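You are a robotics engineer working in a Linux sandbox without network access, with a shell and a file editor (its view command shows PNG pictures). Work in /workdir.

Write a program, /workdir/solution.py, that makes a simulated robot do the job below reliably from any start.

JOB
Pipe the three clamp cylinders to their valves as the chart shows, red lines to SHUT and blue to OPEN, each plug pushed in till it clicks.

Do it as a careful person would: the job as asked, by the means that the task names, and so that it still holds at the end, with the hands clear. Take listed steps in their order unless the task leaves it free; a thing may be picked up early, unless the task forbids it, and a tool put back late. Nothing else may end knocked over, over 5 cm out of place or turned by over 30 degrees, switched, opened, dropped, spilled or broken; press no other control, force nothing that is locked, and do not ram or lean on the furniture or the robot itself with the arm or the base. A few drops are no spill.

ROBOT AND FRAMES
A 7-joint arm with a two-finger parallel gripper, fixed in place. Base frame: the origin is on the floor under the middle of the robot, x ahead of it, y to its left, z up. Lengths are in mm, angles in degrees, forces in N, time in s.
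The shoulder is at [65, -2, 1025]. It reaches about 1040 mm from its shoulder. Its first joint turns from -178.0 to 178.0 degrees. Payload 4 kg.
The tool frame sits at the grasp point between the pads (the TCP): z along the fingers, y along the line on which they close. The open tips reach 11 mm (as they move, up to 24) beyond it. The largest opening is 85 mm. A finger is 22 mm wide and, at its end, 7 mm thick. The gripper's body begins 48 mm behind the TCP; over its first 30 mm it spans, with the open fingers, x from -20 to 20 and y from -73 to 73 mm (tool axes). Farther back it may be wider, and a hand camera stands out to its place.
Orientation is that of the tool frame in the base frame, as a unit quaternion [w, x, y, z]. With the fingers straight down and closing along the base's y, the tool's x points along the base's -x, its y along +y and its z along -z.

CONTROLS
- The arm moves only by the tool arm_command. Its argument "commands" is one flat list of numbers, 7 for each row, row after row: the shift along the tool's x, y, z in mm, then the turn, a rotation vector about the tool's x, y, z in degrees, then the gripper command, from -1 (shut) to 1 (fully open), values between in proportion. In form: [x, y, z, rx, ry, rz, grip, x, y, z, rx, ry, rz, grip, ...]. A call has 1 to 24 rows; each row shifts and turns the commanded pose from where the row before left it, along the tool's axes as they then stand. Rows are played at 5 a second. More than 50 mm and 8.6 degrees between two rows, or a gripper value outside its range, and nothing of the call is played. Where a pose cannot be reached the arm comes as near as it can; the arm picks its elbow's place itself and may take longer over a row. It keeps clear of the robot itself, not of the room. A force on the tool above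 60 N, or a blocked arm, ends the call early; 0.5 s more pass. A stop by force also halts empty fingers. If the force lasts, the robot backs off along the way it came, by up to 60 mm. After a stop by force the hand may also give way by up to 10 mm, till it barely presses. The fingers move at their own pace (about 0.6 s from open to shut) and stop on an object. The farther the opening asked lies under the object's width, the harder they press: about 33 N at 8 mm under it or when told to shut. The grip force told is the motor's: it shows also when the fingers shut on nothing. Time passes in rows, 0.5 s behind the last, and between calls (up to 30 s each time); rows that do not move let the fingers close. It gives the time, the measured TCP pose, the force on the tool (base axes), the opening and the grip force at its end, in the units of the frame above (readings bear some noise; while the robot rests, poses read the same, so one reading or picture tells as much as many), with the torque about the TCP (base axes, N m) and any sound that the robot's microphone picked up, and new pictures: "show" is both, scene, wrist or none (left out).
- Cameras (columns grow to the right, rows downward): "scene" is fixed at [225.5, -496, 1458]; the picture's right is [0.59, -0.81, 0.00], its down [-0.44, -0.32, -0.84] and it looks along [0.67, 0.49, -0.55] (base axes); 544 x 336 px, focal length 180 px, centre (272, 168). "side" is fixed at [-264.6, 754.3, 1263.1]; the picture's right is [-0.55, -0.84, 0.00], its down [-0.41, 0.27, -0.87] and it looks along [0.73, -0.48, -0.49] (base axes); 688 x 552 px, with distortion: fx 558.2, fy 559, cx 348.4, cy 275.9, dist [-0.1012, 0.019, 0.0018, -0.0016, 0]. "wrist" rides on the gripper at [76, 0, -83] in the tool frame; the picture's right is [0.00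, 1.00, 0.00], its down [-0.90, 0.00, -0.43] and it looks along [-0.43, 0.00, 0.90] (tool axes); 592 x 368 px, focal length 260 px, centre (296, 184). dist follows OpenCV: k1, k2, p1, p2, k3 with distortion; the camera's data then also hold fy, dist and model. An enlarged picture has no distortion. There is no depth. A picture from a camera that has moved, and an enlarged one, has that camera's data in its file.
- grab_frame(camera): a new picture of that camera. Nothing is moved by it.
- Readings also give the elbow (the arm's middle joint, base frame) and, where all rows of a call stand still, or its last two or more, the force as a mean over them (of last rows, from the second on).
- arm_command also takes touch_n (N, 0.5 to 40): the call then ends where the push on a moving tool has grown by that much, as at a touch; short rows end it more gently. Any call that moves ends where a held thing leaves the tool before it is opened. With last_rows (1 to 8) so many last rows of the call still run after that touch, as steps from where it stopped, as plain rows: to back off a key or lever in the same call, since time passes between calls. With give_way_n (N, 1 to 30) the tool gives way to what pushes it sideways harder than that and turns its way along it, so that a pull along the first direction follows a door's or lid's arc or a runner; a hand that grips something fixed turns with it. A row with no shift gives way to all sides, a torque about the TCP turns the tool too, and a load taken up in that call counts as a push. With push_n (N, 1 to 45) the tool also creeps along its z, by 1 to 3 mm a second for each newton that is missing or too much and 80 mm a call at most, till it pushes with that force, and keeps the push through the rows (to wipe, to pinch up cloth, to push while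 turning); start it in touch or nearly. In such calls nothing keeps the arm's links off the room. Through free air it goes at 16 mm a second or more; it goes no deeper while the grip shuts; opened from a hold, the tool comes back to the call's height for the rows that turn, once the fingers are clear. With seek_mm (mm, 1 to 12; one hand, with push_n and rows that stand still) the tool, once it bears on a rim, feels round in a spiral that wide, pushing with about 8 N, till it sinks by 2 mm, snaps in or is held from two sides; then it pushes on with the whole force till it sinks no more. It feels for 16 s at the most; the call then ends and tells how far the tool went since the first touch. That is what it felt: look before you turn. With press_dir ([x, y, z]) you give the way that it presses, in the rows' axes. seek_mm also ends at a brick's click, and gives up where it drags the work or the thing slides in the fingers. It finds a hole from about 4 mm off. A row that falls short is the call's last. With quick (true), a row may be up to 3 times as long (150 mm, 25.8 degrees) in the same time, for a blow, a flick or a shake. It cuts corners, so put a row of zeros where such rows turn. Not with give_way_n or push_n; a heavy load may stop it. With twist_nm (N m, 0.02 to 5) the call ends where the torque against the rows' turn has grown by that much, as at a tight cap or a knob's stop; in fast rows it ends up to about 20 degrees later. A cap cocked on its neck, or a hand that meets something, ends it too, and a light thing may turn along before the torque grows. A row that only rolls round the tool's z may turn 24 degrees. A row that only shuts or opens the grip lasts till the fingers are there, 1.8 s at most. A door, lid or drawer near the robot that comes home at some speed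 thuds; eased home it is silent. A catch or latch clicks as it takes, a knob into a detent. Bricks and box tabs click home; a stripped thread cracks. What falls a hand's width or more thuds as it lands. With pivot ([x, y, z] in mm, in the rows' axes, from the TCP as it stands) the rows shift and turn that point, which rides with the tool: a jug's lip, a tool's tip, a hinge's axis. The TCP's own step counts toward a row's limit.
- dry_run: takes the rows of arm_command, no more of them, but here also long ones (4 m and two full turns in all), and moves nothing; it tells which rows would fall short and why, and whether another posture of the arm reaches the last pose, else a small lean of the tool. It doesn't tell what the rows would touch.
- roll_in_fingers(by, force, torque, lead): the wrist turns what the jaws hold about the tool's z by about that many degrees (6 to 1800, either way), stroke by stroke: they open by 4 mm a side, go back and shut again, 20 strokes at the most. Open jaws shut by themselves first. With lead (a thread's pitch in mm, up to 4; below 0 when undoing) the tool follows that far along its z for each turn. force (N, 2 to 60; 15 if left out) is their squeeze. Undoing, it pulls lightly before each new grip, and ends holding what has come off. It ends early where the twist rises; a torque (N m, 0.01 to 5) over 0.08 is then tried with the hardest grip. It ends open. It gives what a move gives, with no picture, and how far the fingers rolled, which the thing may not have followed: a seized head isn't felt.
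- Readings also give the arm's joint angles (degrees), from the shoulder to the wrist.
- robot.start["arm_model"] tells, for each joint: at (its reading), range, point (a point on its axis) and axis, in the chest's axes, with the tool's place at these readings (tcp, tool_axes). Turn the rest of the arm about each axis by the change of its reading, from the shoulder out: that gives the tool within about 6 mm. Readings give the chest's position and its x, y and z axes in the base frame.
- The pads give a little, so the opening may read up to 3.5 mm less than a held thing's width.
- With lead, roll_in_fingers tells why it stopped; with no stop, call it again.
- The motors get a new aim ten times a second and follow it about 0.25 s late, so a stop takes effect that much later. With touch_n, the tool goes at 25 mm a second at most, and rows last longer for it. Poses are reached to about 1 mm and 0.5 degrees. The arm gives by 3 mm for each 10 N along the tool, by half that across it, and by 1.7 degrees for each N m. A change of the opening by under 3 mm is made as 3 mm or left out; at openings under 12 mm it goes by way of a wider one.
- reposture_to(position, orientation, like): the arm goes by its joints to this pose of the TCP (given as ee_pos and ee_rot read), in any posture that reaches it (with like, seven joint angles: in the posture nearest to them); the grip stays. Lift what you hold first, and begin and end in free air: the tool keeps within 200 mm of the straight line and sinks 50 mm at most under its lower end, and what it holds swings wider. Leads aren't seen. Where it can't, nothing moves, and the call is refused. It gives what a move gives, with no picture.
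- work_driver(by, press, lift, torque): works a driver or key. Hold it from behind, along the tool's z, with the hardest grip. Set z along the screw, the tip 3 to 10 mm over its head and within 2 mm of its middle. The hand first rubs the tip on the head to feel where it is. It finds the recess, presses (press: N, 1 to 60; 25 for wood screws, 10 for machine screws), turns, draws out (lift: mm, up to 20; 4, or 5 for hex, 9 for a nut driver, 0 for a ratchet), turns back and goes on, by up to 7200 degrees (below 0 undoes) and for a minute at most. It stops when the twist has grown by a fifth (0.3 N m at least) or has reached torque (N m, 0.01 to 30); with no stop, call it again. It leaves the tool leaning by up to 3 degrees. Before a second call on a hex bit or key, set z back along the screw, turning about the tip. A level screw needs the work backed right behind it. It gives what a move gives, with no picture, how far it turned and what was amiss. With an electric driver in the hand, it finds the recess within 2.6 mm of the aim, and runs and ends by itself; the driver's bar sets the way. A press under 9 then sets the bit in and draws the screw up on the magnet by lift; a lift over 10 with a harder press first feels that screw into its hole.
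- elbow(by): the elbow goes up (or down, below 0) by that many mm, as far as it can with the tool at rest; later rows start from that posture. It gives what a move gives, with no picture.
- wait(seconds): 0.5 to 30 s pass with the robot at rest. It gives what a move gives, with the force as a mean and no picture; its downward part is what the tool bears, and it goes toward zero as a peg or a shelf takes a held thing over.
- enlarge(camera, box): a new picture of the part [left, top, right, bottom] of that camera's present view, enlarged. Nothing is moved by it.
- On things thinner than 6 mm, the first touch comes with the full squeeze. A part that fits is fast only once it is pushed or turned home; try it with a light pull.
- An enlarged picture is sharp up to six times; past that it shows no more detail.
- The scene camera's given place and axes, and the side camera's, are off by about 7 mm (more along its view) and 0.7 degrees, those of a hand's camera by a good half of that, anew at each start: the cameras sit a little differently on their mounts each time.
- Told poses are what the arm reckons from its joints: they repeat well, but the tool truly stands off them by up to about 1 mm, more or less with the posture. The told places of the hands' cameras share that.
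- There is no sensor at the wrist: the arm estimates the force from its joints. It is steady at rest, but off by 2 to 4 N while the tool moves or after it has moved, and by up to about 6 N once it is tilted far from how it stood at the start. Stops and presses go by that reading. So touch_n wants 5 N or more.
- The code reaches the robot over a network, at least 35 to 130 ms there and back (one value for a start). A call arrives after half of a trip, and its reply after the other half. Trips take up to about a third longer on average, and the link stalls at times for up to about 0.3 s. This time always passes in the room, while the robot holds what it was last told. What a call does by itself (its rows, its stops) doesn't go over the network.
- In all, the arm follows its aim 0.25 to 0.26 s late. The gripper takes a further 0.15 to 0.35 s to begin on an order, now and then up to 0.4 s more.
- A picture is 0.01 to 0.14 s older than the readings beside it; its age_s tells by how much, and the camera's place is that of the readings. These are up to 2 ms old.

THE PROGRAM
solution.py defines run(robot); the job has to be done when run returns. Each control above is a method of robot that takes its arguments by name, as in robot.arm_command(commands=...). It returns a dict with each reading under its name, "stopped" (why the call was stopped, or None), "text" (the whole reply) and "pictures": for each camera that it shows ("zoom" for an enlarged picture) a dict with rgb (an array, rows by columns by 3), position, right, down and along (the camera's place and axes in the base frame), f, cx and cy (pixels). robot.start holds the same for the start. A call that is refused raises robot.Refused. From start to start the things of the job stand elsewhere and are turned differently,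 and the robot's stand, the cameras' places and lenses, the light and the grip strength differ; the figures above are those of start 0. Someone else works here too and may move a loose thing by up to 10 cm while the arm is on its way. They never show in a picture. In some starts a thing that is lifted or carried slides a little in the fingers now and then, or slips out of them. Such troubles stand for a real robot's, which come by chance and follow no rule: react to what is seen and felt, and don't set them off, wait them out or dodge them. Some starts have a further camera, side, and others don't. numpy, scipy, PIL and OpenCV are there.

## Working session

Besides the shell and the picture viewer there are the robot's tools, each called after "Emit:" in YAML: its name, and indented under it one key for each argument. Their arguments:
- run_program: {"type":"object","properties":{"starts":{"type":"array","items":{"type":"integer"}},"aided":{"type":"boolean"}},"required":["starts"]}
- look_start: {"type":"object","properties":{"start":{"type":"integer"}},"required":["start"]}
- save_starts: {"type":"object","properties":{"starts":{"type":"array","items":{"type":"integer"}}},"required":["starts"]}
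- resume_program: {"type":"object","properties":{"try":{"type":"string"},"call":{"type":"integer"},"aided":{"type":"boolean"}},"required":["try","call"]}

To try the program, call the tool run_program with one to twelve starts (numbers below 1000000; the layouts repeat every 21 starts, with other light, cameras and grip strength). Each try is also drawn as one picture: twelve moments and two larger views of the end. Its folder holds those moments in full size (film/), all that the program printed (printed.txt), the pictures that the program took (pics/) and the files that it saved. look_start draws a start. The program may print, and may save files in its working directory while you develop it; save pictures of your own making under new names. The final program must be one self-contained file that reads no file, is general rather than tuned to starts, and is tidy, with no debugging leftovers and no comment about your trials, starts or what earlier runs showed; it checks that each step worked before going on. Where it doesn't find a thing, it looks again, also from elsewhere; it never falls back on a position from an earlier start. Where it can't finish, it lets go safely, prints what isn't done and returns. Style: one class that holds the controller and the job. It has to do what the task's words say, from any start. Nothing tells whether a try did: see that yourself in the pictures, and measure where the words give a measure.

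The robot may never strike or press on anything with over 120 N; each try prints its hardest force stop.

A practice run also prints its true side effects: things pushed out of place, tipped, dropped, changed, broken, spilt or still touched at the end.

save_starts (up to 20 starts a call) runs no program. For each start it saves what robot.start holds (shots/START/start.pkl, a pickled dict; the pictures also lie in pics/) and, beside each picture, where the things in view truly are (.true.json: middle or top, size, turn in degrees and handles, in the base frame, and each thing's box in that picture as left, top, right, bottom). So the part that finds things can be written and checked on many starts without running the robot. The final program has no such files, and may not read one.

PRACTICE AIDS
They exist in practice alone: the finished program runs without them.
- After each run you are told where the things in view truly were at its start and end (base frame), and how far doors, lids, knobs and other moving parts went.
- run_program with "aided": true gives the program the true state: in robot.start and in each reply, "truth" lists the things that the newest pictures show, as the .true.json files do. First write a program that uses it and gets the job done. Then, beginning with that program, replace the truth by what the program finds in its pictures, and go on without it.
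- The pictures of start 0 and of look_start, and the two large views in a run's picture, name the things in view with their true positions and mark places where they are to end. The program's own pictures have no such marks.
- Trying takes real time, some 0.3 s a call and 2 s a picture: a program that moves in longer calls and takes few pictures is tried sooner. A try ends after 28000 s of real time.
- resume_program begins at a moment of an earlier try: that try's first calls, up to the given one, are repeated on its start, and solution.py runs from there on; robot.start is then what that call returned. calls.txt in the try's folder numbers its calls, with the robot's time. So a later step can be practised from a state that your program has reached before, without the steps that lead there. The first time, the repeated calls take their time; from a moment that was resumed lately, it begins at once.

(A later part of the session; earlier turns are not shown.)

Emit:
run_program:
  starts: [40,41,42,43,44,45,46,47,48,49,50,51]

```text
start 40: the program ran to its end; ended at 718 s after 382 calls; force stops 0; side effects: none; picture: runs/028_start40/film.png
truly, at the start (base frame, mm): red air line middle [231.0, 250.0, 743.0]; red air plug middle [45.0, 466.0, 747.0], turned 41.0 degrees; red air plug middle [417.0, 33.0, 747.0], turned 41.0 degrees; red air line middle [335.0, 233.0, 743.0]; red air plug middle [125.0, 426.0, 747.0], turned 47.0 degrees; red air plug middle [545.0, 40.0, 747.0], turned 47.0 degrees; red air line middle [423.0, 236.0, 743.0]; red air plug middle [220.0, 436.0, 747.0], turned 45.0 degrees; red air plug middle [626.0, 36.0, 747.0], turned 45.0 degrees; blue air line middle [297.0, 207.0, 744.0]; blue air plug middle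 [63.0, 358.0, 747.0], turned 76.0 degrees; blue air plug middle [506.0, 14.0, 747.0], turned 47.0 degrees; blue air line middle [394.0, 331.0, 743.0]; blue air plug middle [209.0, 544.0, 747.0], turned 48.0 degrees; blue air plug middle [607.0, 153.0, 747.0], turned 62.0 degrees; blue air line middle [501.0, 241.0, 744.0]
truly, at the end (base frame, mm): red air line middle [431.0, 178.0, 757.0]; red air plug middle [397.0, 384.0, 780.0], turned -45.0 degrees; red air plug middle [643.0, 138.0, 780.0], turned 135.0 degrees; red air line middle [366.0, 235.0, 756.0]; red air plug middle [346.0, 435.0, 780.0], turned -45.0 degrees; red air plug middle [572.0, 208.0, 779.0], turned 138.0 degrees; red air line middle [324.0, 277.0, 757.0]; red air plug middle [295.0, 486.0, 780.0], turned -45.0 degrees; red air plug middle [501.0, 279.0, 780.0], turned 136.0 degrees; blue air line middle [389.0, 212.0, 758.0]; blue air plug middle [371.0, 409.0, 780.0], turned -45.0 degrees; blue air plug middle [597.0, 183.0, 780.0], turned 135.0 degrees; blue air line middle [340.0, 261.0, 755.0]; blue air plug middle [422.0, 358.0, 780.0], turned -44.0 degrees; blue air plug middle [520.0, 164.0, 747.0], turned 94.0 degrees; blue air line middle [355.0, 254.0, 757.0]
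Stopped: no plug that is left can be seen and gripped.
Not done: 3B to clamp 3 OPEN.

start 41: the program ran to its end; ended at 747 s after 383 calls; force stops 0; side effects: none; picture: runs/028_start41/film.png
truly, at the start (base frame, mm): red air line middle [337.0, -128.0, 743.0]; red air plug middle [326.0, 157.0, 747.0], turned 2.0 degrees; red air plug middle [348.0, -412.0, 747.0], turned 2.0 degrees; red air line middle [411.0, -109.0, 743.0]; red air plug middle [404.0, 176.0, 747.0], turned 2.0 degrees; red air plug middle [420.0, -394.0, 747.0], turned 2.0 degrees; red air line middle [485.0, -108.0, 743.0]; red air plug middle [503.0, 176.0, 747.0], turned -4.0 degrees; red air plug middle [466.0, -393.0, 747.0], turned -4.0 degrees; blue air line middle [353.0, -220.0, 743.0]; blue air plug middle [372.0, 64.0, 747.0], turned -4.0 degrees; blue air plug middle [336.0, -505.0, 747.0], turned -4.0 degrees; blue air line middle [451.0, -232.0, 743.0]; blue air plug middle [454.0, 53.0, 747.0], turned 0.0 degrees; blue air plug middle [449.0, -517.0, 747.0], turned 0.0 degrees; blue air line middle [517.0, -255.0, 743.0]
truly, at the end (base frame, mm): red air line middle [431.0, -86.0, 759.0]; red air plug middle [552.0, 85.0, 780.0], turned -90.0 degrees; red air plug middle [551.0, -207.0, 780.0], turned -151.0 degrees; red air line middle [434.0, -218.0, 756.0]; red air plug middle [552.0, -59.0, 780.0], turned -90.0 degrees; red air plug middle [552.0, -407.0, 780.0], turned 90.0 degrees; red air line middle [430.0, -148.0, 756.0]; red air plug middle [552.0, 13.0, 780.0], turned -90.0 degrees; red air plug middle [551.0, -307.0, 780.0], turned -120.0 degrees; blue air line middle [441.0, -252.0, 763.0]; blue air plug middle [552.0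, -95.0, 780.0], turned -90.0 degrees; blue air plug middle [552.0, -443.0, 780.0], turned 90.0 degrees; blue air line middle [433.0, -124.0, 756.0]; blue air plug middle [552.0, 49.0, 780.0], turned -90.0 degrees; blue air plug middle [552.0, -243.0, 780.0], turned 90.0 degrees; blue air line middle [433.0, -175.0, 756.0]

start 42: the program ran to its end; ended at 759 s after 421 calls; force stops 0; side effects: none; picture: runs/028_start42/film.png
truly, at the start (base frame, mm): red air line middle [348.0, 256.0, 743.0]; red air plug middle [146.0, 456.0, 747.0], turned 45.0 degrees; red air plug middle [550.0, 55.0, 747.0], turned 45.0 degrees; red air line middle [407.0, 300.0, 743.0]; red air plug middle [193.0, 488.0, 747.0], turned 49.0 degrees; red air plug middle [621.0, 112.0, 747.0], turned 49.0 degrees; red air line middle [394.0, 401.0, 743.0]; red air plug middle [194.0, 604.0, 747.0], turned 44.0 degrees; red air plug middle [593.0, 197.0, 747.0], turned 44.0 degrees; blue air line middle [462.0, 223.0, 743.0]; blue air plug middle [253.0, 416.0, 747.0], turned 47.0 degrees; blue air plug middle [672.0, 30.0, 747.0], turned 47.0 degrees; blue air line middle [516.0, 253.0, 743.0]; blue air plug middle [321.0, 461.0, 747.0], turned 43.0 degrees; blue air plug middle [710.0, 45.0, 747.0], turned 43.0 degrees; blue air line middle [487.0, 421.0, 743.0]
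truly, at the end (base frame, mm): red air line middle [438.0, 303.0, 758.0]; red air plug middle [416.0, 506.0, 780.0], turned -45.0 degrees; red air plug middle [643.0, 279.0, 780.0], turned 135.0 degrees; red air line middle [497.0, 258.0, 756.0]; red air plug middle [467.0, 455.0, 780.0], turned -45.0 degrees; red air plug middle [713.0, 209.0, 780.0], turned 135.0 degrees; red air line middle [405.0, 358.0, 755.0]; red air plug middle [366.0, 556.0, 780.0], turned -45.0 degrees; red air plug middle [572.0, 350.0, 780.0], turned 135.0 degrees; blue air line middle [522.0, 232.0, 756.0]; blue air plug middle [493.0, 429.0, 780.0], turned -45.0 degrees; blue air plug middle [739.0, 183.0, 780.0], turned 135.0 degrees; blue air line middle [482.0, 271.0, 758.0]; blue air plug middle [442.0, 480.0, 780.0], turned -45.0 degrees; blue air plug middle [668.0, 254.0, 780.0], turned 135.0 degrees; blue air line middle [438.0, 328.0, 758.0]

start 43: the program ran to its end; ended at 829 s after 469 calls; force stops 0; side effects: none; picture: runs/028_start43/film.png
truly, at the start (base frame, mm): red air line middle [425.0, 200.0, 743.0]; red air plug middle [230.0, 408.0, 747.0], turned 43.0 degrees; red air plug middle [621.0, -7.0, 747.0], turned 43.0 degrees; red air line middle [412.0, 281.0, 743.0]; red air plug middle [197.0, 469.0, 747.0], turned 49.0 degrees; red air plug middle [627.0, 94.0, 747.0], turned 49.0 degrees; red air line middle [544.0, 315.0, 744.0]; red air plug middle [347.0, 514.0, 747.0], turned 52.0 degrees; red air plug middle [762.0, 141.0, 747.0], turned 58.0 degrees; blue air line middle [479.0, 162.0, 743.0]; blue air plug middle [283.0, 369.0, 747.0], turned 43.0 degrees; blue air plug middle [675.0, -45.0, 747.0], turned 43.0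 degrees; blue air line middle [590.0, 189.0, 743.0]; blue air plug middle [390.0, 392.0, 747.0], turned 45.0 degrees; blue air plug middle [790.0, -14.0, 747.0], turned 45.0 degrees; blue air line middle [625.0, 232.0, 745.0]
truly, at the end (base frame, mm): red air line middle [573.0, 176.0, 760.0]; red air plug middle [538.0, 384.0, 780.0], turned -45.0 degrees; red air plug middle [784.0, 138.0, 780.0], turned 135.0 degrees; red air line middle [446.0, 290.0, 756.0]; red air plug middle [436.0, 486.0, 780.0], turned -45.0 degrees; red air plug middle [643.0, 279.0, 780.0], turned 135.0 degrees; red air line middle [503.0, 238.0, 757.0]; red air plug middle [487.0, 435.0, 780.0], turned -45.0 degrees; red air plug middle [713.0, 208.0, 780.0], turned 135.0 degrees; blue air line middle [538.0, 204.0, 759.0]; blue air plug middle [513.0, 409.0, 780.0], turned -45.0 degrees; blue air plug middle [739.0, 183.0, 780.0], turned 135.0 degrees; blue air line middle [487.0, 257.0, 756.0]; blue air plug middle [462.0, 460.0, 780.0], turned -45.0 degrees; blue air plug middle [668.0, 254.0, 780.0], turned 135.0 degrees; blue air line middle [597.0, 155.0, 759.0]

start 44: the program ran to its end; ended at 679 s after 360 calls; force stops 0; side effects: none; picture: runs/028_start44/film.png
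truly, at the start (base frame, mm): red air line middle [387.0, 109.0, 743.0]; red air plug middle [206.0, 328.0, 747.0], turned 38.0 degrees; red air plug middle [565.0, -107.0, 747.0], turned 52.0 degrees; red air line middle [474.0, 92.0, 744.0]; red air plug middle [274.0, 288.0, 747.0], turned 48.0 degrees; red air plug middle [685.0, -90.0, 747.0], turned 34.0 degrees; red air line middle [541.0, 150.0, 743.0]; red air plug middle [337.0, 349.0, 747.0], turned 46.0 degrees; red air plug middle [744.0, -50.0, 747.0], turned 46.0 degrees; blue air line middle [444.0, 54.0, 744.0]; blue air plug middle [232.0, 242.0, 747.0], turned 47.0 degrees; blue air plug middle [648.0, -143.0, 747.0], turned 43.0 degrees; blue air line middle [546.0, 35.0, 743.0]; blue air plug middle [365.0, 249.0, 747.0], turned 44.0 degrees; blue air plug middle [727.0, -179.0, 747.0], turned 42.0 degrees; blue air line middle [667.0, 106.0, 743.0]
truly, at the end (base frame, mm): red air line middle [575.0, 38.0, 759.0]; red air plug middle [538.0, 242.0, 780.0], turned -44.0 degrees; red air plug middle [784.0, -4.0, 780.0], turned 135.0 degrees; red air line middle [465.0, 141.0, 756.0]; red air plug middle [436.0, 344.0, 780.0], turned -45.0 degrees; red air plug middle [643.0, 138.0, 780.0], turned 135.0 degrees; red air line middle [501.0, 109.0, 758.0]; red air plug middle [487.0, 293.0, 780.0], turned -45.0 degrees; red air plug middle [713.0, 67.0, 780.0], turned 135.0 degrees; blue air line middle [593.0, 19.0, 758.0]; blue air plug middle [564.0, 217.0, 780.0], turned -45.0 degrees; blue air plug middle [810.0, -29.0, 780.0], turned 135.0 degrees; blue air line middle [493.0, 116.0, 754.0]; blue air plug middle [462.0, 319.0, 780.0], turned -44.0 degrees; blue air plug middle [668.0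, 112.0, 780.0], turned 135.0 degrees; blue air line middle [528.0, 83.0, 757.0]

start 45: the program ran to its end; ended at 721 s after 383 calls; force stops 0; side effects: none; picture: runs/028_start45/film.png
truly, at the start (base frame, mm): red air line middle [415.0, 181.0, 743.0]; red air plug middle [216.0, 385.0, 747.0], turned 44.0 degrees; red air plug middle [613.0, -23.0, 747.0], turned 44.0 degrees; red air line middle [399.0, 314.0, 743.0]; red air plug middle [195.0, 513.0, 747.0], turned 46.0 degrees; red air plug middle [604.0, 115.0, 747.0], turned 46.0 degrees; red air line middle [503.0, 338.0, 743.0]; red air plug middle [305.0, 543.0, 747.0], turned 44.0 degrees; red air plug middle [700.0, 133.0, 747.0], turned 44.0 degrees; blue air line middle [488.0, 182.0, 743.0]; blue air plug middle [284.0, 381.0, 747.0], turned 46.0 degrees; blue air plug middle [692.0, -16.0, 747.0], turned 46.0 degrees; blue air line middle [570.0, 208.0, 743.0]; blue air plug middle [361.0, 402.0, 747.0], turned 47.0 degrees; blue air plug middle [780.0, 15.0, 747.0], turned 47.0 degrees; blue air line middle [628.0, 276.0, 743.0]
truly, at the end (base frame, mm): red air line middle [482.0, 265.0, 757.0]; red air plug middle [452.0, 470.0, 780.0], turned -45.0 degrees; red air plug middle [678.0, 244.0, 780.0], turned 135.0 degrees; red air line middle [531.0, 219.0, 759.0]; red air plug middle [503.0, 419.0, 780.0], turned -45.0 degrees; red air plug middle [749.0, 173.0, 780.0], turned 135.0 degrees; red air line middle [442.0, 322.0, 757.0]; red air plug middle [401.0, 521.0, 780.0], turned -45.0 degrees; red air plug middle [607.0, 315.0, 780.0], turned 135.0 degrees; blue air line middle [450.0, 294.0, 756.0]; blue air plug middle [426.0, 496.0, 780.0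], turned -45.0 degrees; blue air plug middle [633.0, 289.0, 780.0], turned 135.0 degrees; blue air line middle [520.0, 236.0, 754.0]; blue air plug middle [477.0, 445.0, 780.0], turned -45.0 degrees; blue air plug middle [704.0, 218.0, 780.0], turned 135.0 degrees; blue air line middle [561.0, 213.0, 756.0]

start 46: the program ran to its end; ended at 752 s after 407 calls; force stops 0; side effects: none; picture: runs/028_start46/film.png
truly, at the start (base frame, mm): red air line middle [445.0, 153.0, 743.0]; red air plug middle [246.0, 357.0, 747.0], turned 44.0 degrees; red air plug middle [643.0, -52.0, 747.0], turned 44.0 degrees; red air line middle [439.0, 316.0, 743.0]; red air plug middle [255.0, 533.0, 747.0], turned 40.0 degrees; red air plug middle [623.0, 99.0, 747.0], turned 39.0 degrees; red air line middle [561.0, 251.0, 743.0]; red air plug middle [359.0, 451.0, 747.0], turned 45.0 degrees; red air plug middle [764.0, 50.0, 747.0], turned 45.0 degrees; blue air line middle [519.0, 114.0, 743.0]; blue air plug middle [331.0, 328.0, 747.0], turned 41.0 degrees; blue air plug middle [708.0, -99.0, 747.0], turned 41.0 degrees; blue air line middle [467.0, 240.0, 743.0]; blue air plug middle [242.0, 415.0, 747.0], turned 52.0 degrees; blue air plug middle [692.0, 65.0, 747.0], turned 52.0 degrees; blue air line middle [623.0, 269.0, 743.0]
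truly, at the end (base frame, mm): red air line middle [574.0, 175.0, 760.0]; red air plug middle [538.0, 384.0, 780.0], turned -45.0 degrees; red air plug middle [784.0, 138.0, 780.0], turned 137.0 degrees; red air line middle [454.0, 289.0, 756.0]; red air plug middle [436.0, 486.0, 780.0], turned -45.0 degrees; red air plug middle [643.0, 279.0, 780.0], turned 135.0 degrees; red air line middle [517.0, 226.0, 757.0]; red air plug middle [487.0, 435.0, 780.0], turned -45.0 degrees; red air plug middle [713.0, 209.0, 780.0], turned 135.0 degrees; blue air line middle [602.0, 148.0, 757.0]; blue air plug middle [563.0, 358.0, 779.0], turned -44.0 degrees; blue air plug middle [810.0, 112.0, 780.0], turned 136.0 degrees; blue air line middle [525.0, 221.0, 757.0]; blue air plug middle [513.0, 409.0, 780.0], turned -45.0 degrees; blue air plug middle [739.0, 183.0, 780.0], turned 135.0 degrees; blue air line middle [482.0, 263.0, 755.0]

start 47: the program ran to its end; ended at 972 s after 518 calls; force stops 0; side effects: none; picture: runs/028_start47/film.png
truly, at the start (base frame, mm): red air line middle [436.0, 193.0, 743.0]; red air plug middle [241.0, 401.0, 747.0], turned 43.0 degrees; red air plug middle [631.0, -15.0, 747.0], turned 43.0 degrees; red air line middle [540.0, 176.0, 743.0]; red air plug middle [338.0, 377.0, 747.0], turned 45.0 degrees; red air plug middle [742.0, -25.0, 747.0], turned 45.0 degrees; red air line middle [505.0, 341.0, 744.0]; red air plug middle [307.0, 545.0, 747.0], turned 43.0 degrees; red air plug middle [723.0, 159.0, 747.0], turned 55.0 degrees; blue air line middle [505.0, 156.0, 743.0]; blue air plug middle [302.0, 357.0, 747.0], turned 45.0 degrees; blue air plug middle [709.0, -43.0, 747.0], turned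 45.0 degrees; blue air line middle [634.0, 175.0, 743.0]; blue air plug middle [412.0, 353.0, 747.0], turned 51.0 degrees; blue air plug middle [856.0, -4.0, 747.0], turned 50.0 degrees; blue air line middle [588.0, 260.0, 744.0]
truly, at the end (base frame, mm): red air line middle [449.0, 286.0, 758.0]; red air plug middle [436.0, 486.0, 780.0], turned -45.0 degrees; red air plug middle [643.0, 279.0, 780.0], turned 135.0 degrees; red air line middle [566.0, 185.0, 758.0]; red air plug middle [538.0, 384.0, 780.0], turned -45.0 degrees; red air plug middle [784.0, 138.0, 780.0], turned 135.0 degrees; red air line middle [509.0, 241.0, 755.0]; red air plug middle [487.0, 435.0, 780.0], turned -45.0 degrees; red air plug middle [713.0, 209.0, 780.0], turned 135.0 degrees; blue air line middle [539.0, 208.0, 759.0]; blue air plug middle [512.0, 409.0, 780.0], turned -47.0 degrees; blue air plug middle [739.0, 183.0, 780.0], turned 135.0 degrees; blue air line middle [605.0, 156.0, 756.0]; blue air plug middle [564.0, 358.0, 780.0], turned -45.0 degrees; blue air plug middle [810.0, 112.0, 780.0], turned 136.0 degrees; blue air line middle [493.0, 257.0, 754.0]

start 48: the program ran to its end; ended at 813 s after 441 calls; force stops 0; side effects: none; picture: runs/028_start48/film.png
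truly, at the start (base frame, mm): red air line middle [393.0, 175.0, 743.0]; red air plug middle [197.0, 382.0, 747.0], turned 43.0 degrees; red air plug middle [589.0, -32.0, 747.0], turned 43.0 degrees; red air line middle [420.0, 292.0, 743.0]; red air plug middle [250.0, 514.0, 747.0], turned 36.0 degrees; red air plug middle [581.0, 62.0, 747.0], turned 40.0 degrees; red air line middle [514.0, 288.0, 744.0]; red air plug middle [301.0, 476.0, 747.0], turned 49.0 degrees; red air plug middle [727.0, 102.0, 747.0], turned 42.0 degrees; blue air line middle [498.0, 116.0, 743.0]; blue air plug middle [297.0, 318.0, 747.0], turned 45.0 degrees; blue air plug middle [699.0, -85.0, 747.0], turned 45.0 degrees; blue air line middle [553.0, 177.0, 744.0]; blue air plug middle [338.0, 355.0, 747.0], turned 54.0 degrees; blue air plug middle [752.0, -22.0, 747.0], turned 47.0 degrees; blue air line middle [572.0, 252.0, 743.0]
truly, at the end (base frame, mm): red air line middle [540.0, 140.0, 759.0]; red air plug middle [503.0, 349.0, 780.0], turned -45.0 degrees; red air plug middle [749.0, 102.0, 780.0], turned 135.0 degrees; red air line middle [433.0, 248.0, 756.0]; red air plug middle [401.0, 450.0, 780.0], turned -45.0 degrees; red air plug middle [607.0, 244.0, 780.0], turned 135.0 degrees; red air line middle [469.0, 211.0, 756.0]; red air plug middle [452.0, 400.0, 780.0], turned -45.0 degrees; red air plug middle [678.0, 173.0, 780.0], turned 135.0 degrees; blue air line middle [566.0, 113.0, 758.0]; blue air plug middle [528.0, 323.0, 780.0], turned -45.0 degrees; blue air plug middle [774.0, 77.0, 780.0], turned 135.0 degrees; blue air line middle [495.0, 184.0, 758.0]; blue air plug middle [477.0, 374.0, 780.0], turned -43.0 degrees; blue air plug middle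 [704.0, 148.0, 780.0], turned 135.0 degrees; blue air line middle [447.0, 229.0, 757.0]

start 49: the program ran to its end; ended at 800 s after 431 calls; force stops 0; side effects: none; picture: runs/028_start49/film.png
truly, at the start (base frame, mm): red air line middle [432.0, 187.0, 743.0]; red air plug middle [232.0, 390.0, 747.0], turned 45.0 degrees; red air plug middle [632.0, -16.0, 747.0], turned 45.0 degrees; red air line middle [474.0, 266.0, 743.0]; red air plug middle [285.0, 479.0, 747.0], turned 42.0 degrees; red air plug middle [664.0, 54.0, 747.0], turned 42.0 degrees; red air line middle [528.0, 319.0, 744.0]; red air plug middle [337.0, 527.0, 747.0], turned 41.0 degrees; red air plug middle [711.0, 103.0, 747.0], turned 52.0 degrees; blue air line middle [536.0, 136.0, 743.0]; blue air plug middle [334.0, 336.0, 747.0], turned 45.0 degrees; blue air plug middle [739.0, -64.0, 747.0], turned 45.0 degrees; blue air line middle [653.0, 190.0, 743.0]; blue air plug middle [424.0, 354.0, 747.0], turned 47.0 degrees; blue air plug middle [884.0, 25.0, 747.0], turned 55.0 degrees; blue air line middle [630.0, 281.0, 743.0]
truly, at the end (base frame, mm): red air line middle [462.0, 277.0, 758.0]; red air plug middle [436.0, 486.0, 780.0], turned -45.0 degrees; red air plug middle [643.0, 279.0, 780.0], turned 135.0 degrees; red air line middle [565.0, 198.0, 758.0]; red air plug middle [538.0, 384.0, 780.0], turned -46.0 degrees; red air plug middle [784.0, 138.0, 780.0], turned 135.0 degrees; red air line middle [505.0, 252.0, 757.0]; red air plug middle [487.0, 435.0, 780.0], turned -45.0 degrees; red air plug middle [713.0, 209.0, 780.0], turned 136.0 degrees; blue air line middle [612.0, 175.0, 759.0]; blue air plug middle [563.0, 358.0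, 780.0], turned -44.0 degrees; blue air plug middle [810.0, 112.0, 780.0], turned 135.0 degrees; blue air line middle [497.0, 261.0, 754.0]; blue air plug middle [462.0, 460.0, 780.0], turned -45.0 degrees; blue air plug middle [668.0, 254.0, 780.0], turned -45.0 degrees; blue air line middle [536.0, 221.0, 755.0]

start 50: the program ran to its end; ended at 897 s after 485 calls; force stops 0; side effects: none; picture: runs/028_start50/film.png
truly, at the start (base frame, mm): red air line middle [363.0, 170.0, 743.0]; red air plug middle [168.0, 378.0, 747.0], turned 43.0 degrees; red air plug middle [558.0, -38.0, 747.0], turned 43.0 degrees; red air line middle [380.0, 292.0, 743.0]; red air plug middle [190.0, 504.0, 747.0], turned 42.0 degrees; red air plug middle [570.0, 80.0, 747.0], turned 42.0 degrees; red air line middle [472.0, 383.0, 743.0]; red air plug middle [287.0, 599.0, 747.0], turned 37.0 degrees; red air plug middle [661.0, 169.0, 747.0], turned 41.0 degrees; blue air line middle [463.0, 146.0, 743.0]; blue air plug middle [253.0, 339.0, 747.0], turned 47.0 degrees; blue air plug middle [673.0, -47.0, 747.0], turned 47.0 degrees; blue air line middle [554.0, 173.0, 743.0]; blue air plug middle [346.0, 368.0, 747.0], turned 47.0 degrees; blue air plug middle [762.0, -22.0, 747.0], turned 47.0 degrees; blue air line middle [513.0, 263.0, 743.0]
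truly, at the end (base frame, mm): red air line middle [378.0, 286.0, 758.0]; red air plug middle [366.0, 486.0, 780.0], turned -45.0 degrees; red air plug middle [572.0, 279.0, 780.0], turned 135.0 degrees; red air line middle [502.0, 180.0, 755.0]; red air plug middle [467.0, 384.0, 780.0], turned -45.0 degrees; red air plug middle [713.0, 138.0, 780.0], turned 135.0 degrees; red air line middle [453.0, 230.0, 756.0]; red air plug middle [416.0, 435.0, 780.0], turned -45.0 degrees; red air plug middle [643.0, 209.0, 780.0], turned 135.0 degrees; blue air line middle [404.0, 262.0, 757.0]; blue air plug middle [391.0, 460.0, 780.0], turned -45.0 degrees; blue air plug middle [598.0, 254.0, 780.0], turned 135.0 degrees; blue air line middle [522.0, 164.0, 755.0]; blue air plug middle [493.0, 358.0, 780.0], turned -45.0 degrees; blue air plug middle [739.0, 112.0, 780.0], turned 135.0 degrees; blue air line middle [482.0, 196.0, 757.0]

start 51: the program ran to its end; ended at 791 s after 423 calls; force stops 0; side effects: none; picture: runs/028_start51/film.png
truly, at the start (base frame, mm): red air line middle [201.0, -335.0, 743.0]; red air plug middle [404.0, -134.0, 747.0], turned -45.0 degrees; red air plug middle [-1.0, -536.0, 747.0], turned -45.0 degrees; red air line middle [277.0, -353.0, 743.0]; red air plug middle [469.0, -142.0, 747.0], turned -42.0 degrees; red air plug middle [86.0, -564.0, 747.0], turned -42.0 degrees; red air line middle [397.0, -380.0, 744.0]; red air plug middle [559.0, -152.0, 747.0], turned -36.0 degrees; red air plug middle [234.0, -595.0, 747.0], turned -59.0 degrees; blue air line middle [188.0, -415.0, 743.0]; blue air plug middle [364.0, -192.0, 747.0], turned -38.0 degrees; blue air plug middle [-4.0, -625.0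, 747.0], turned -45.0 degrees; blue air line middle [245.0, -461.0, 743.0]; blue air plug middle [444.0, -258.0, 747.0], turned -44.0 degrees; blue air plug middle [46.0, -665.0, 747.0], turned -44.0 degrees; blue air line middle [270.0, -521.0, 743.0]
truly, at the end (base frame, mm): red air line middle [213.0, -467.0, 759.0]; red air plug middle [419.0, -432.0, 780.0], turned -135.0 degrees; red air plug middle [173.0, -678.0, 780.0], turned 45.0 degrees; red air line middle [273.0, -399.0, 756.0]; red air plug middle [470.0, -381.0, 780.0], turned -135.0 degrees; red air plug middle [244.0, -607.0, 780.0], turned 45.0 degrees; red air line middle [312.0, -365.0, 757.0]; red air plug middle [521.0, -330.0, 780.0], turned -135.0 degrees; red air plug middle [315.0, -537.0, 780.0], turned 45.0 degrees; blue air line middle [184.0, -494.0, 758.0]; blue air plug middle [394.0, -458.0, 780.0], turned -135.0 degrees; blue air plug middle [148.0, -704.0, 780.0], turned 45.0 degrees; blue air line middle [256.0, -423.0, 755.0]; blue air plug middle [445.0, -407.0, 780.0], turned -135.0 degrees; blue air plug middle [218.0, -633.0, 780.0], turned 45.0 degrees; blue air line middle [289.0, -382.0, 757.0]
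```

```bash
cd /workdir && ls runs/028_start40/pics | grep png | tail -30; tail -50 runs/028_start40/calls.txt | tr '\n' ';'; python3 - <<'E'
import glob,cv2,numpy as np
p=sorted(glob.glob('/workdir/runs/028_start40/pics/*_zoom.png'))
ims=[cv2.imread(x) for x in p[-8:]]
print([i.shape for i in ims])
cv2.imwrite('/workdir/dev/v.png',np.vstack([np.hstack([cv2.resize(i,(800,497)) for i in ims[k:k+2]]) for k in (0,6)]))
E
```

```text
337_zoom.png
339_zoom.png
347_zoom.png
354_zoom.png
358_zoom.png
359_zoom.png
361_zoom.png
374_zoom.png
375_zoom.png
377_zoom.png
386_zoom.png
396_zoom.png
399_zoom.png
400_zoom.png
402_zoom.png
403_zoom.png
405_zoom.png
406_zoom.png
408_zoom.png
409_zoom.png
411_zoom.png
412_zoom.png
414_zoom.png
415_zoom.png
418_zoom.png
419_zoom.png
421_zoom.png
422_zoom.png
424_zoom.png
425_zoom.png
333 641.5 s enlarge;334 646.4 s arm_command;335 646.5 s enlarge;336 648.0 s arm_command;337 649.0 s arm_command;338 649.9 s arm_command;339 652.9 s arm_command;340 653.8 s arm_command;341 655.0 s arm_command;342 673.5 s arm_command;343 673.5 s enlarge;344 674.5 s arm_command;345 675.5 s arm_command;346 676.4 s arm_command;347 679.2 s arm_command;348 682.3 s arm_command;349 684.9 s arm_command;350 687.1 s arm_command;351 688.2 s arm_command;352 689.6 s arm_command;353 689.6 s enlarge;354 690.8 s arm_command;355 692.7 s arm_command;356 692.8 s enlarge;357 692.8 s enlarge;358 695.4 s arm_command;359 695.5 s enlarge;360 695.5 s enlarge;361 698.9 s arm_command;362 698.9 s enlarge;363 699.0 s enlarge;364 701.5 s arm_command;365 701.6 s enlarge;366 701.6 s enlarge;367 704.2 s arm_command;368 704.3 s enlarge;369 704.3 s enlarge;370 706.9 s arm_command;371 707.0 s enlarge;372 707.0 s enlarge;373 710.3 s arm_command;374 710.4 s enlarge;375 710.4 s enlarge;376 712.9 s arm_command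;377 712.9 s enlarge;378 713.0 s enlarge;379 715.6 s arm_command;380 715.7 s enlarge;381 715.7 s enlarge;382 718.1 s arm_command;[(368, 592, 3), (368, 592, 3), (368, 592, 3), (368, 592, 3), (368, 592, 3), (368, 592, 3), (368, 592, 3), (368, 592, 3)]
```

View /workdir/dev/v.png

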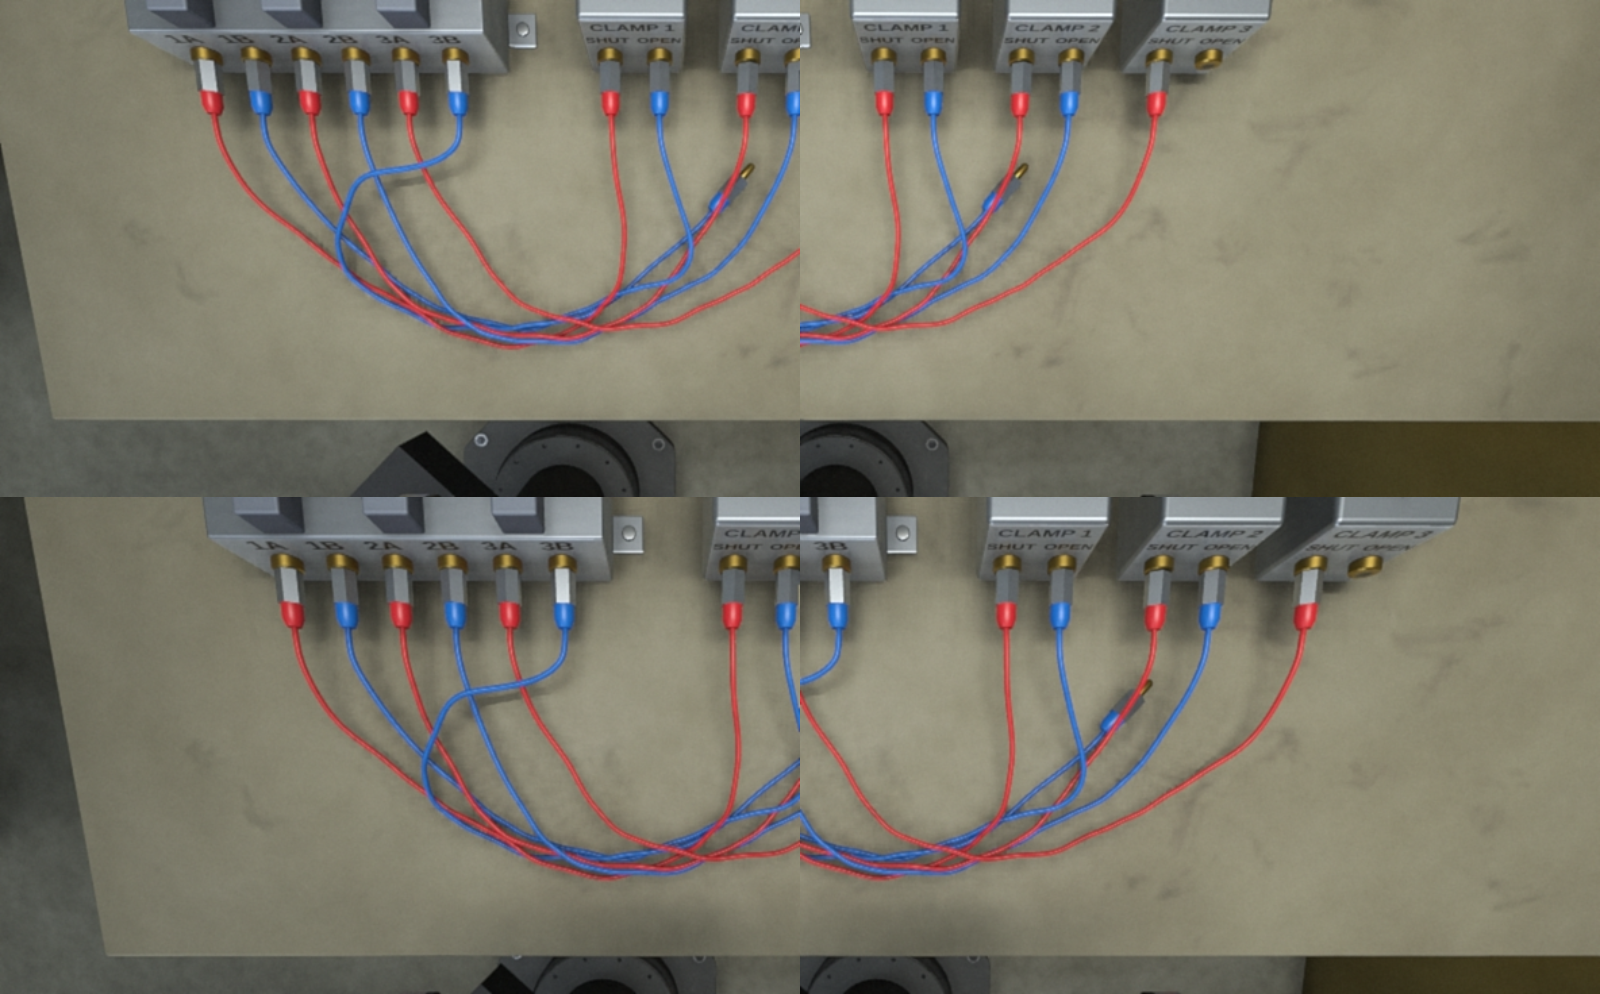

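```bash
cd /workdir && cp solution.py dev/final_028.py && cp -r dev/parts dev/parts_028 && python3 dev/build.py dev/h_full.py && cat dev/res.py dev/lib2.py dev/t_r.py dev/ed.py dev/ev.sh dev/lg.sh
```

```text
# res.py run_dir call : build solution.py with the harness, resumed at a survey
import sys,pickle,subprocess,numpy as np
st=pickle.load(open(f'runs/{sys.argv[1]}/state{sys.argv[2]}.pkl','rb')); st['mishaps']=[]; st['given_up']=[]
subprocess.run(['python3','dev/build.py','dev/h_full.py'])
s=open('solution.py').read()
s=s.replace("    j=PipingJob(robot); log","    robot.start.setdefault('pictures',{})['wrist']=robot.grab_frame(camera='wrist')['pictures']['wrist']\n    j=PipingJob(robot); log")
s+=f"\nRESUME=pickle.loads({pickle.dumps(st)!r})\n"
open('solution.py','w').write(s)
exec(open('dev/lib.py').read())
def restore(d,n):
    s=pickle.load(open(f'{d}/sv{n:02d}.pkl','rb')); st=pickle.load(open(f"{d}/{s['state']}",'rb'))
    j=job(int(d.split('start')[1])%21); st.pop('mishaps'); vars(j).update(st); v=Record(**s['view']); v.tints=tints(v.rgb,j.bench_colour); return j,v
def J(j,p): return np.r_[j.in_jig(p[:3])[:2],wrap(p[3]-j.heading)].round().astype(int)
def dry(j,v,draw=False):
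    t=time.time(); sc=j.scene_in(v); t1=time.time()-t; out=[]
    if j.work_area is None or j.work_area[1][1]<0:
        spots=j.in_jig(np.vstack([j.ports,*(e.pose[:3] for e in sc.plugs)]))[:,:2]; j.work_area=spots.min(0)-[5,0],spots.max(0)+[60,50]
    j.plug_in=lambda s,k: out.append(f'PLUG {J(j,k.ends[0].pose)}->{k.port}')
    def sh(s,p,m): g=m.hold.grip; out.append(f'{"CLEAR" if m.rest is p.pose else "MOVE"} {J(j,p.pose)} by {"plug" if m.hold.plug is p else ("other" if m.hold.plug else "hose")+str(J(j,m.hold.pose))} l{g.lean:.0f} u{g.turn:.0f} b{g.back:.0f} to {J(j,m.hold.pose+m.step)} rest {J(j,m.rest)} w{m.worth:.0f}')
    j.shift_line=sh; j.work_on(sc)
    return f'{len(sc.plugs)} {sc.emptied} m{min([l.margin for l in sc.lines],default=0):.0f} {out} {t1:.1f} {time.time()-t-t1:.1f}',sc
LAY={D['s']:(D['ports'],D['heading']) for D in pickle.load(open('dev/portdata.pkl','rb'))}
for d in sorted(glob.glob('runs/*_start*')):
    s=int(d.split('start')[1])%21; f=glob.glob(d+'/state*.pkl')
    if f and s not in LAY: st=pickle.load(open(f[0],'rb')); LAY[s]=(st['ports'],st['heading'])
def layout(s):
    j=job(s); j.ports,j.heading=LAY[s]; j.ports=j.ports.copy(); j.ports[:,2]=780; j.bench=740
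    P={}
    for f in glob.glob(f'shots/{s}/pics/*.true.json'):
        T=json.load(open(f)); T=T if isinstance(T,list) else T.get('things',T)
        for t in T:
            if 'plug' in t['name']: P[tuple(t['centre'])]=t
    poses=[]
    for c,t in P.items():
        q=j.in_jig(np.array(c)); h=t['yaw']+90
        out=ahead(j.heading-90)*(1 if q[0]>270 else -1)
        poses.append(np.array([*c,h if ahead(h)@out>0 else h+180]))
    return j,poses
def draw(j,sc):
    v=sc.view; im=v.rgb[:,:,::-1].copy()
    for q in sc.loops.values(): cv2.polylines(im,[np.int32(j.project(v,q.path)*16)],False,(255,255,255),1,cv2.LINE_AA,4)
    for l in sc.lines: cv2.polylines(im,[np.int32(j.project(v,l.path)*16)],False,(0,255,0),1,cv2.LINE_AA,4)
    for p in sc.plugs: cv2.polylines(im,[np.int32(j.project(v,placed([[-24,-9,0],[24,-9,0],[30,0,0],[24,9,0],[-24,9,0]],p.pose))*16)],True,(0,255,255),1,cv2.LINE_AA,4)
    return im[:340,60:940]
def redo(*cases):
    ims=[]
    for d,n in cases:
        j,v=restore('runs/'+d,n); j.given_up=[]; t,sc=dry(j,v); print(d,n,t,[round(l.margin) for l in sc.lines]); ims.append(draw(j,sc))
    cv2.imwrite('dev/v.png',mont(ims,2))
exec(open('dev/lib2.py').read())
import sys
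redo(*[(sys.argv[1],int(k)) for k in sys.argv[2:]])
def sub(path, old, new, count=1):
    path='/workdir/dev/parts/'+path if '/' not in path else path
    s=open(path).read()
    if old not in s: print('MISSING',path,old[:70]); return
    open(path,'w').write(s.replace(old,new,count))
def between(path,start,end,new):
    path='/workdir/dev/parts/'+path if '/' not in path else path
    s=open(path).read(); a=s.index(start); b=s.index(end,a+1) if end else len(s); open(path,'w').write(s[:a]+new+s[b:])
H,A,C,P,L,G,M,JB='00_head.py','10_arm.py','20_cam.py','30_ports.py','40_lines.py','50_plan.py','60_act.py','70_job.py'
# ev.sh run... : failures with the action they belong to
for d in "$@"; do echo == $d; grep -E "^ sv|> (shift_line|plug_in)|close_look.*None|lower False|enter False|carry False|left the|clearing_move.* move|w (0.0|[1-8]\.[0-9]|19\.[0-9]|2[01]\.[0-9]) .*NEVER" runs/$d/log.txt | sed -E 's/ +/ /g; s/\[ /[/g; s/emptied \[\]//; s/; the comm.*//' | awk '/^ sv/{sv=$2;next} /^ >/{last="sv" sv $0; next} {if(last!="")printf "\n%s",substr(last,1,105); last=""; printf " |%s",substr($0,1,($0~/left the/)?45:20)}'; echo; done
# lg.sh run from to : condensed log between surveys
awk -v a="$2" -v b="$3" '/^ sv /{n=$2} n>=a && n<=b' runs/$1/log.txt | grep -E "^ sv|> (shift_line|plug_in|inspect)|None|left the|standing_out|limit|blocked|reach$4" | sed -E 's/ +/ /g; s/\[ /[/g; s/stops so far.*//' | cut -c1-175
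```

Emit:
run_program:
  starts: [40]
  aided: true

```text
start 40: the program ran to its end; ended at 783 s after 417 calls; force stops 0; side effects: none; picture: runs/029_start40/film.png
truly, at the start (base frame, mm): red air line middle [231.0, 250.0, 743.0]; red air plug middle [45.0, 466.0, 747.0], turned 41.0 degrees; red air plug middle [417.0, 33.0, 747.0], turned 41.0 degrees; red air line middle [335.0, 233.0, 743.0]; red air plug middle [125.0, 426.0, 747.0], turned 47.0 degrees; red air plug middle [545.0, 40.0, 747.0], turned 47.0 degrees; red air line middle [423.0, 236.0, 743.0]; red air plug middle [220.0, 436.0, 747.0], turned 45.0 degrees; red air plug middle [626.0, 36.0, 747.0], turned 45.0 degrees; blue air line middle [297.0, 207.0, 744.0]; blue air plug middle [63.0, 358.0, 747.0], turned 76.0 degrees; blue air plug middle [506.0, 14.0, 747.0], turned 47.0 degrees; blue air line middle [394.0, 331.0, 743.0]; blue air plug middle [209.0, 544.0, 747.0], turned 48.0 degrees; blue air plug middle [607.0, 153.0, 747.0], turned 62.0 degrees; blue air line middle [501.0, 241.0, 744.0]
truly, at the end (base frame, mm): red air line middle [435.0, 173.0, 759.0]; red air plug middle [397.0, 384.0, 780.0], turned -45.0 degrees; red air plug middle [643.0, 138.0, 780.0], turned -47.0 degrees; red air line middle [319.0, 281.0, 758.0]; red air plug middle [295.0, 486.0, 780.0], turned -45.0 degrees; red air plug middle [501.0, 279.0, 780.0], turned 135.0 degrees; red air line middle [375.0, 231.0, 756.0]; red air plug middle [346.0, 435.0, 780.0], turned -45.0 degrees; red air plug middle [572.0, 209.0, 780.0], turned 135.0 degrees; blue air line middle [453.0, 156.0, 760.0]; blue air plug middle [422.0, 358.0, 780.0], turned -46.0 degrees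; blue air plug middle [668.0, 112.0, 780.0], turned 135.0 degrees; blue air line middle [351.0, 256.0, 756.0]; blue air plug middle [320.0, 460.0, 780.0], turned -45.0 degrees; blue air plug middle [527.0, 254.0, 780.0], turned 140.0 degrees; blue air line middle [399.0, 207.0, 756.0]
? ? l l21/18 ? l14/0 l27/0 f P3 l f P9 f P2 f P8 f P1 f P7 f P0 f P6 f P4 f P10 f P11 f P5
```

```bash
cd /workdir && python3 - <<'E'
import glob,cv2,numpy as np,re
p=sorted(glob.glob('/workdir/runs/028_start40/pics/*_zoom.png'))
n=[int(re.search(r'(\d+)_zoom',x)[1]) for x in p]
pairs=[(a,b) for a,b,x,y in zip(p,p[1:],n,n[1:]) if y==x+1]
print([a[-12:-9] for a,b in pairs])
ims=[]
for a,b in pairs[:-8][-8:]:
    A,B=cv2.imread(a),cv2.imread(b)
    im=np.hstack([A[:,:500],B[:,110:]])[:340,60:860].copy(); cv2.putText(im,a[-12:-9],(2,330),0,0.6,(0,255,255),1); ims.append(im)
cv2.imwrite('/workdir/dev/v.png',np.vstack([np.hstack(ims[k:k+2]) for k in (0,2,4,6)]))
E
```

```text
['027', '043', '063', '089', '116', '134', '153', '180', '202', '228', '250', '274', '297', '319', '336', '358', '374', '399', '402', '405', '408', '411', '414', '418', '421', '424']
```

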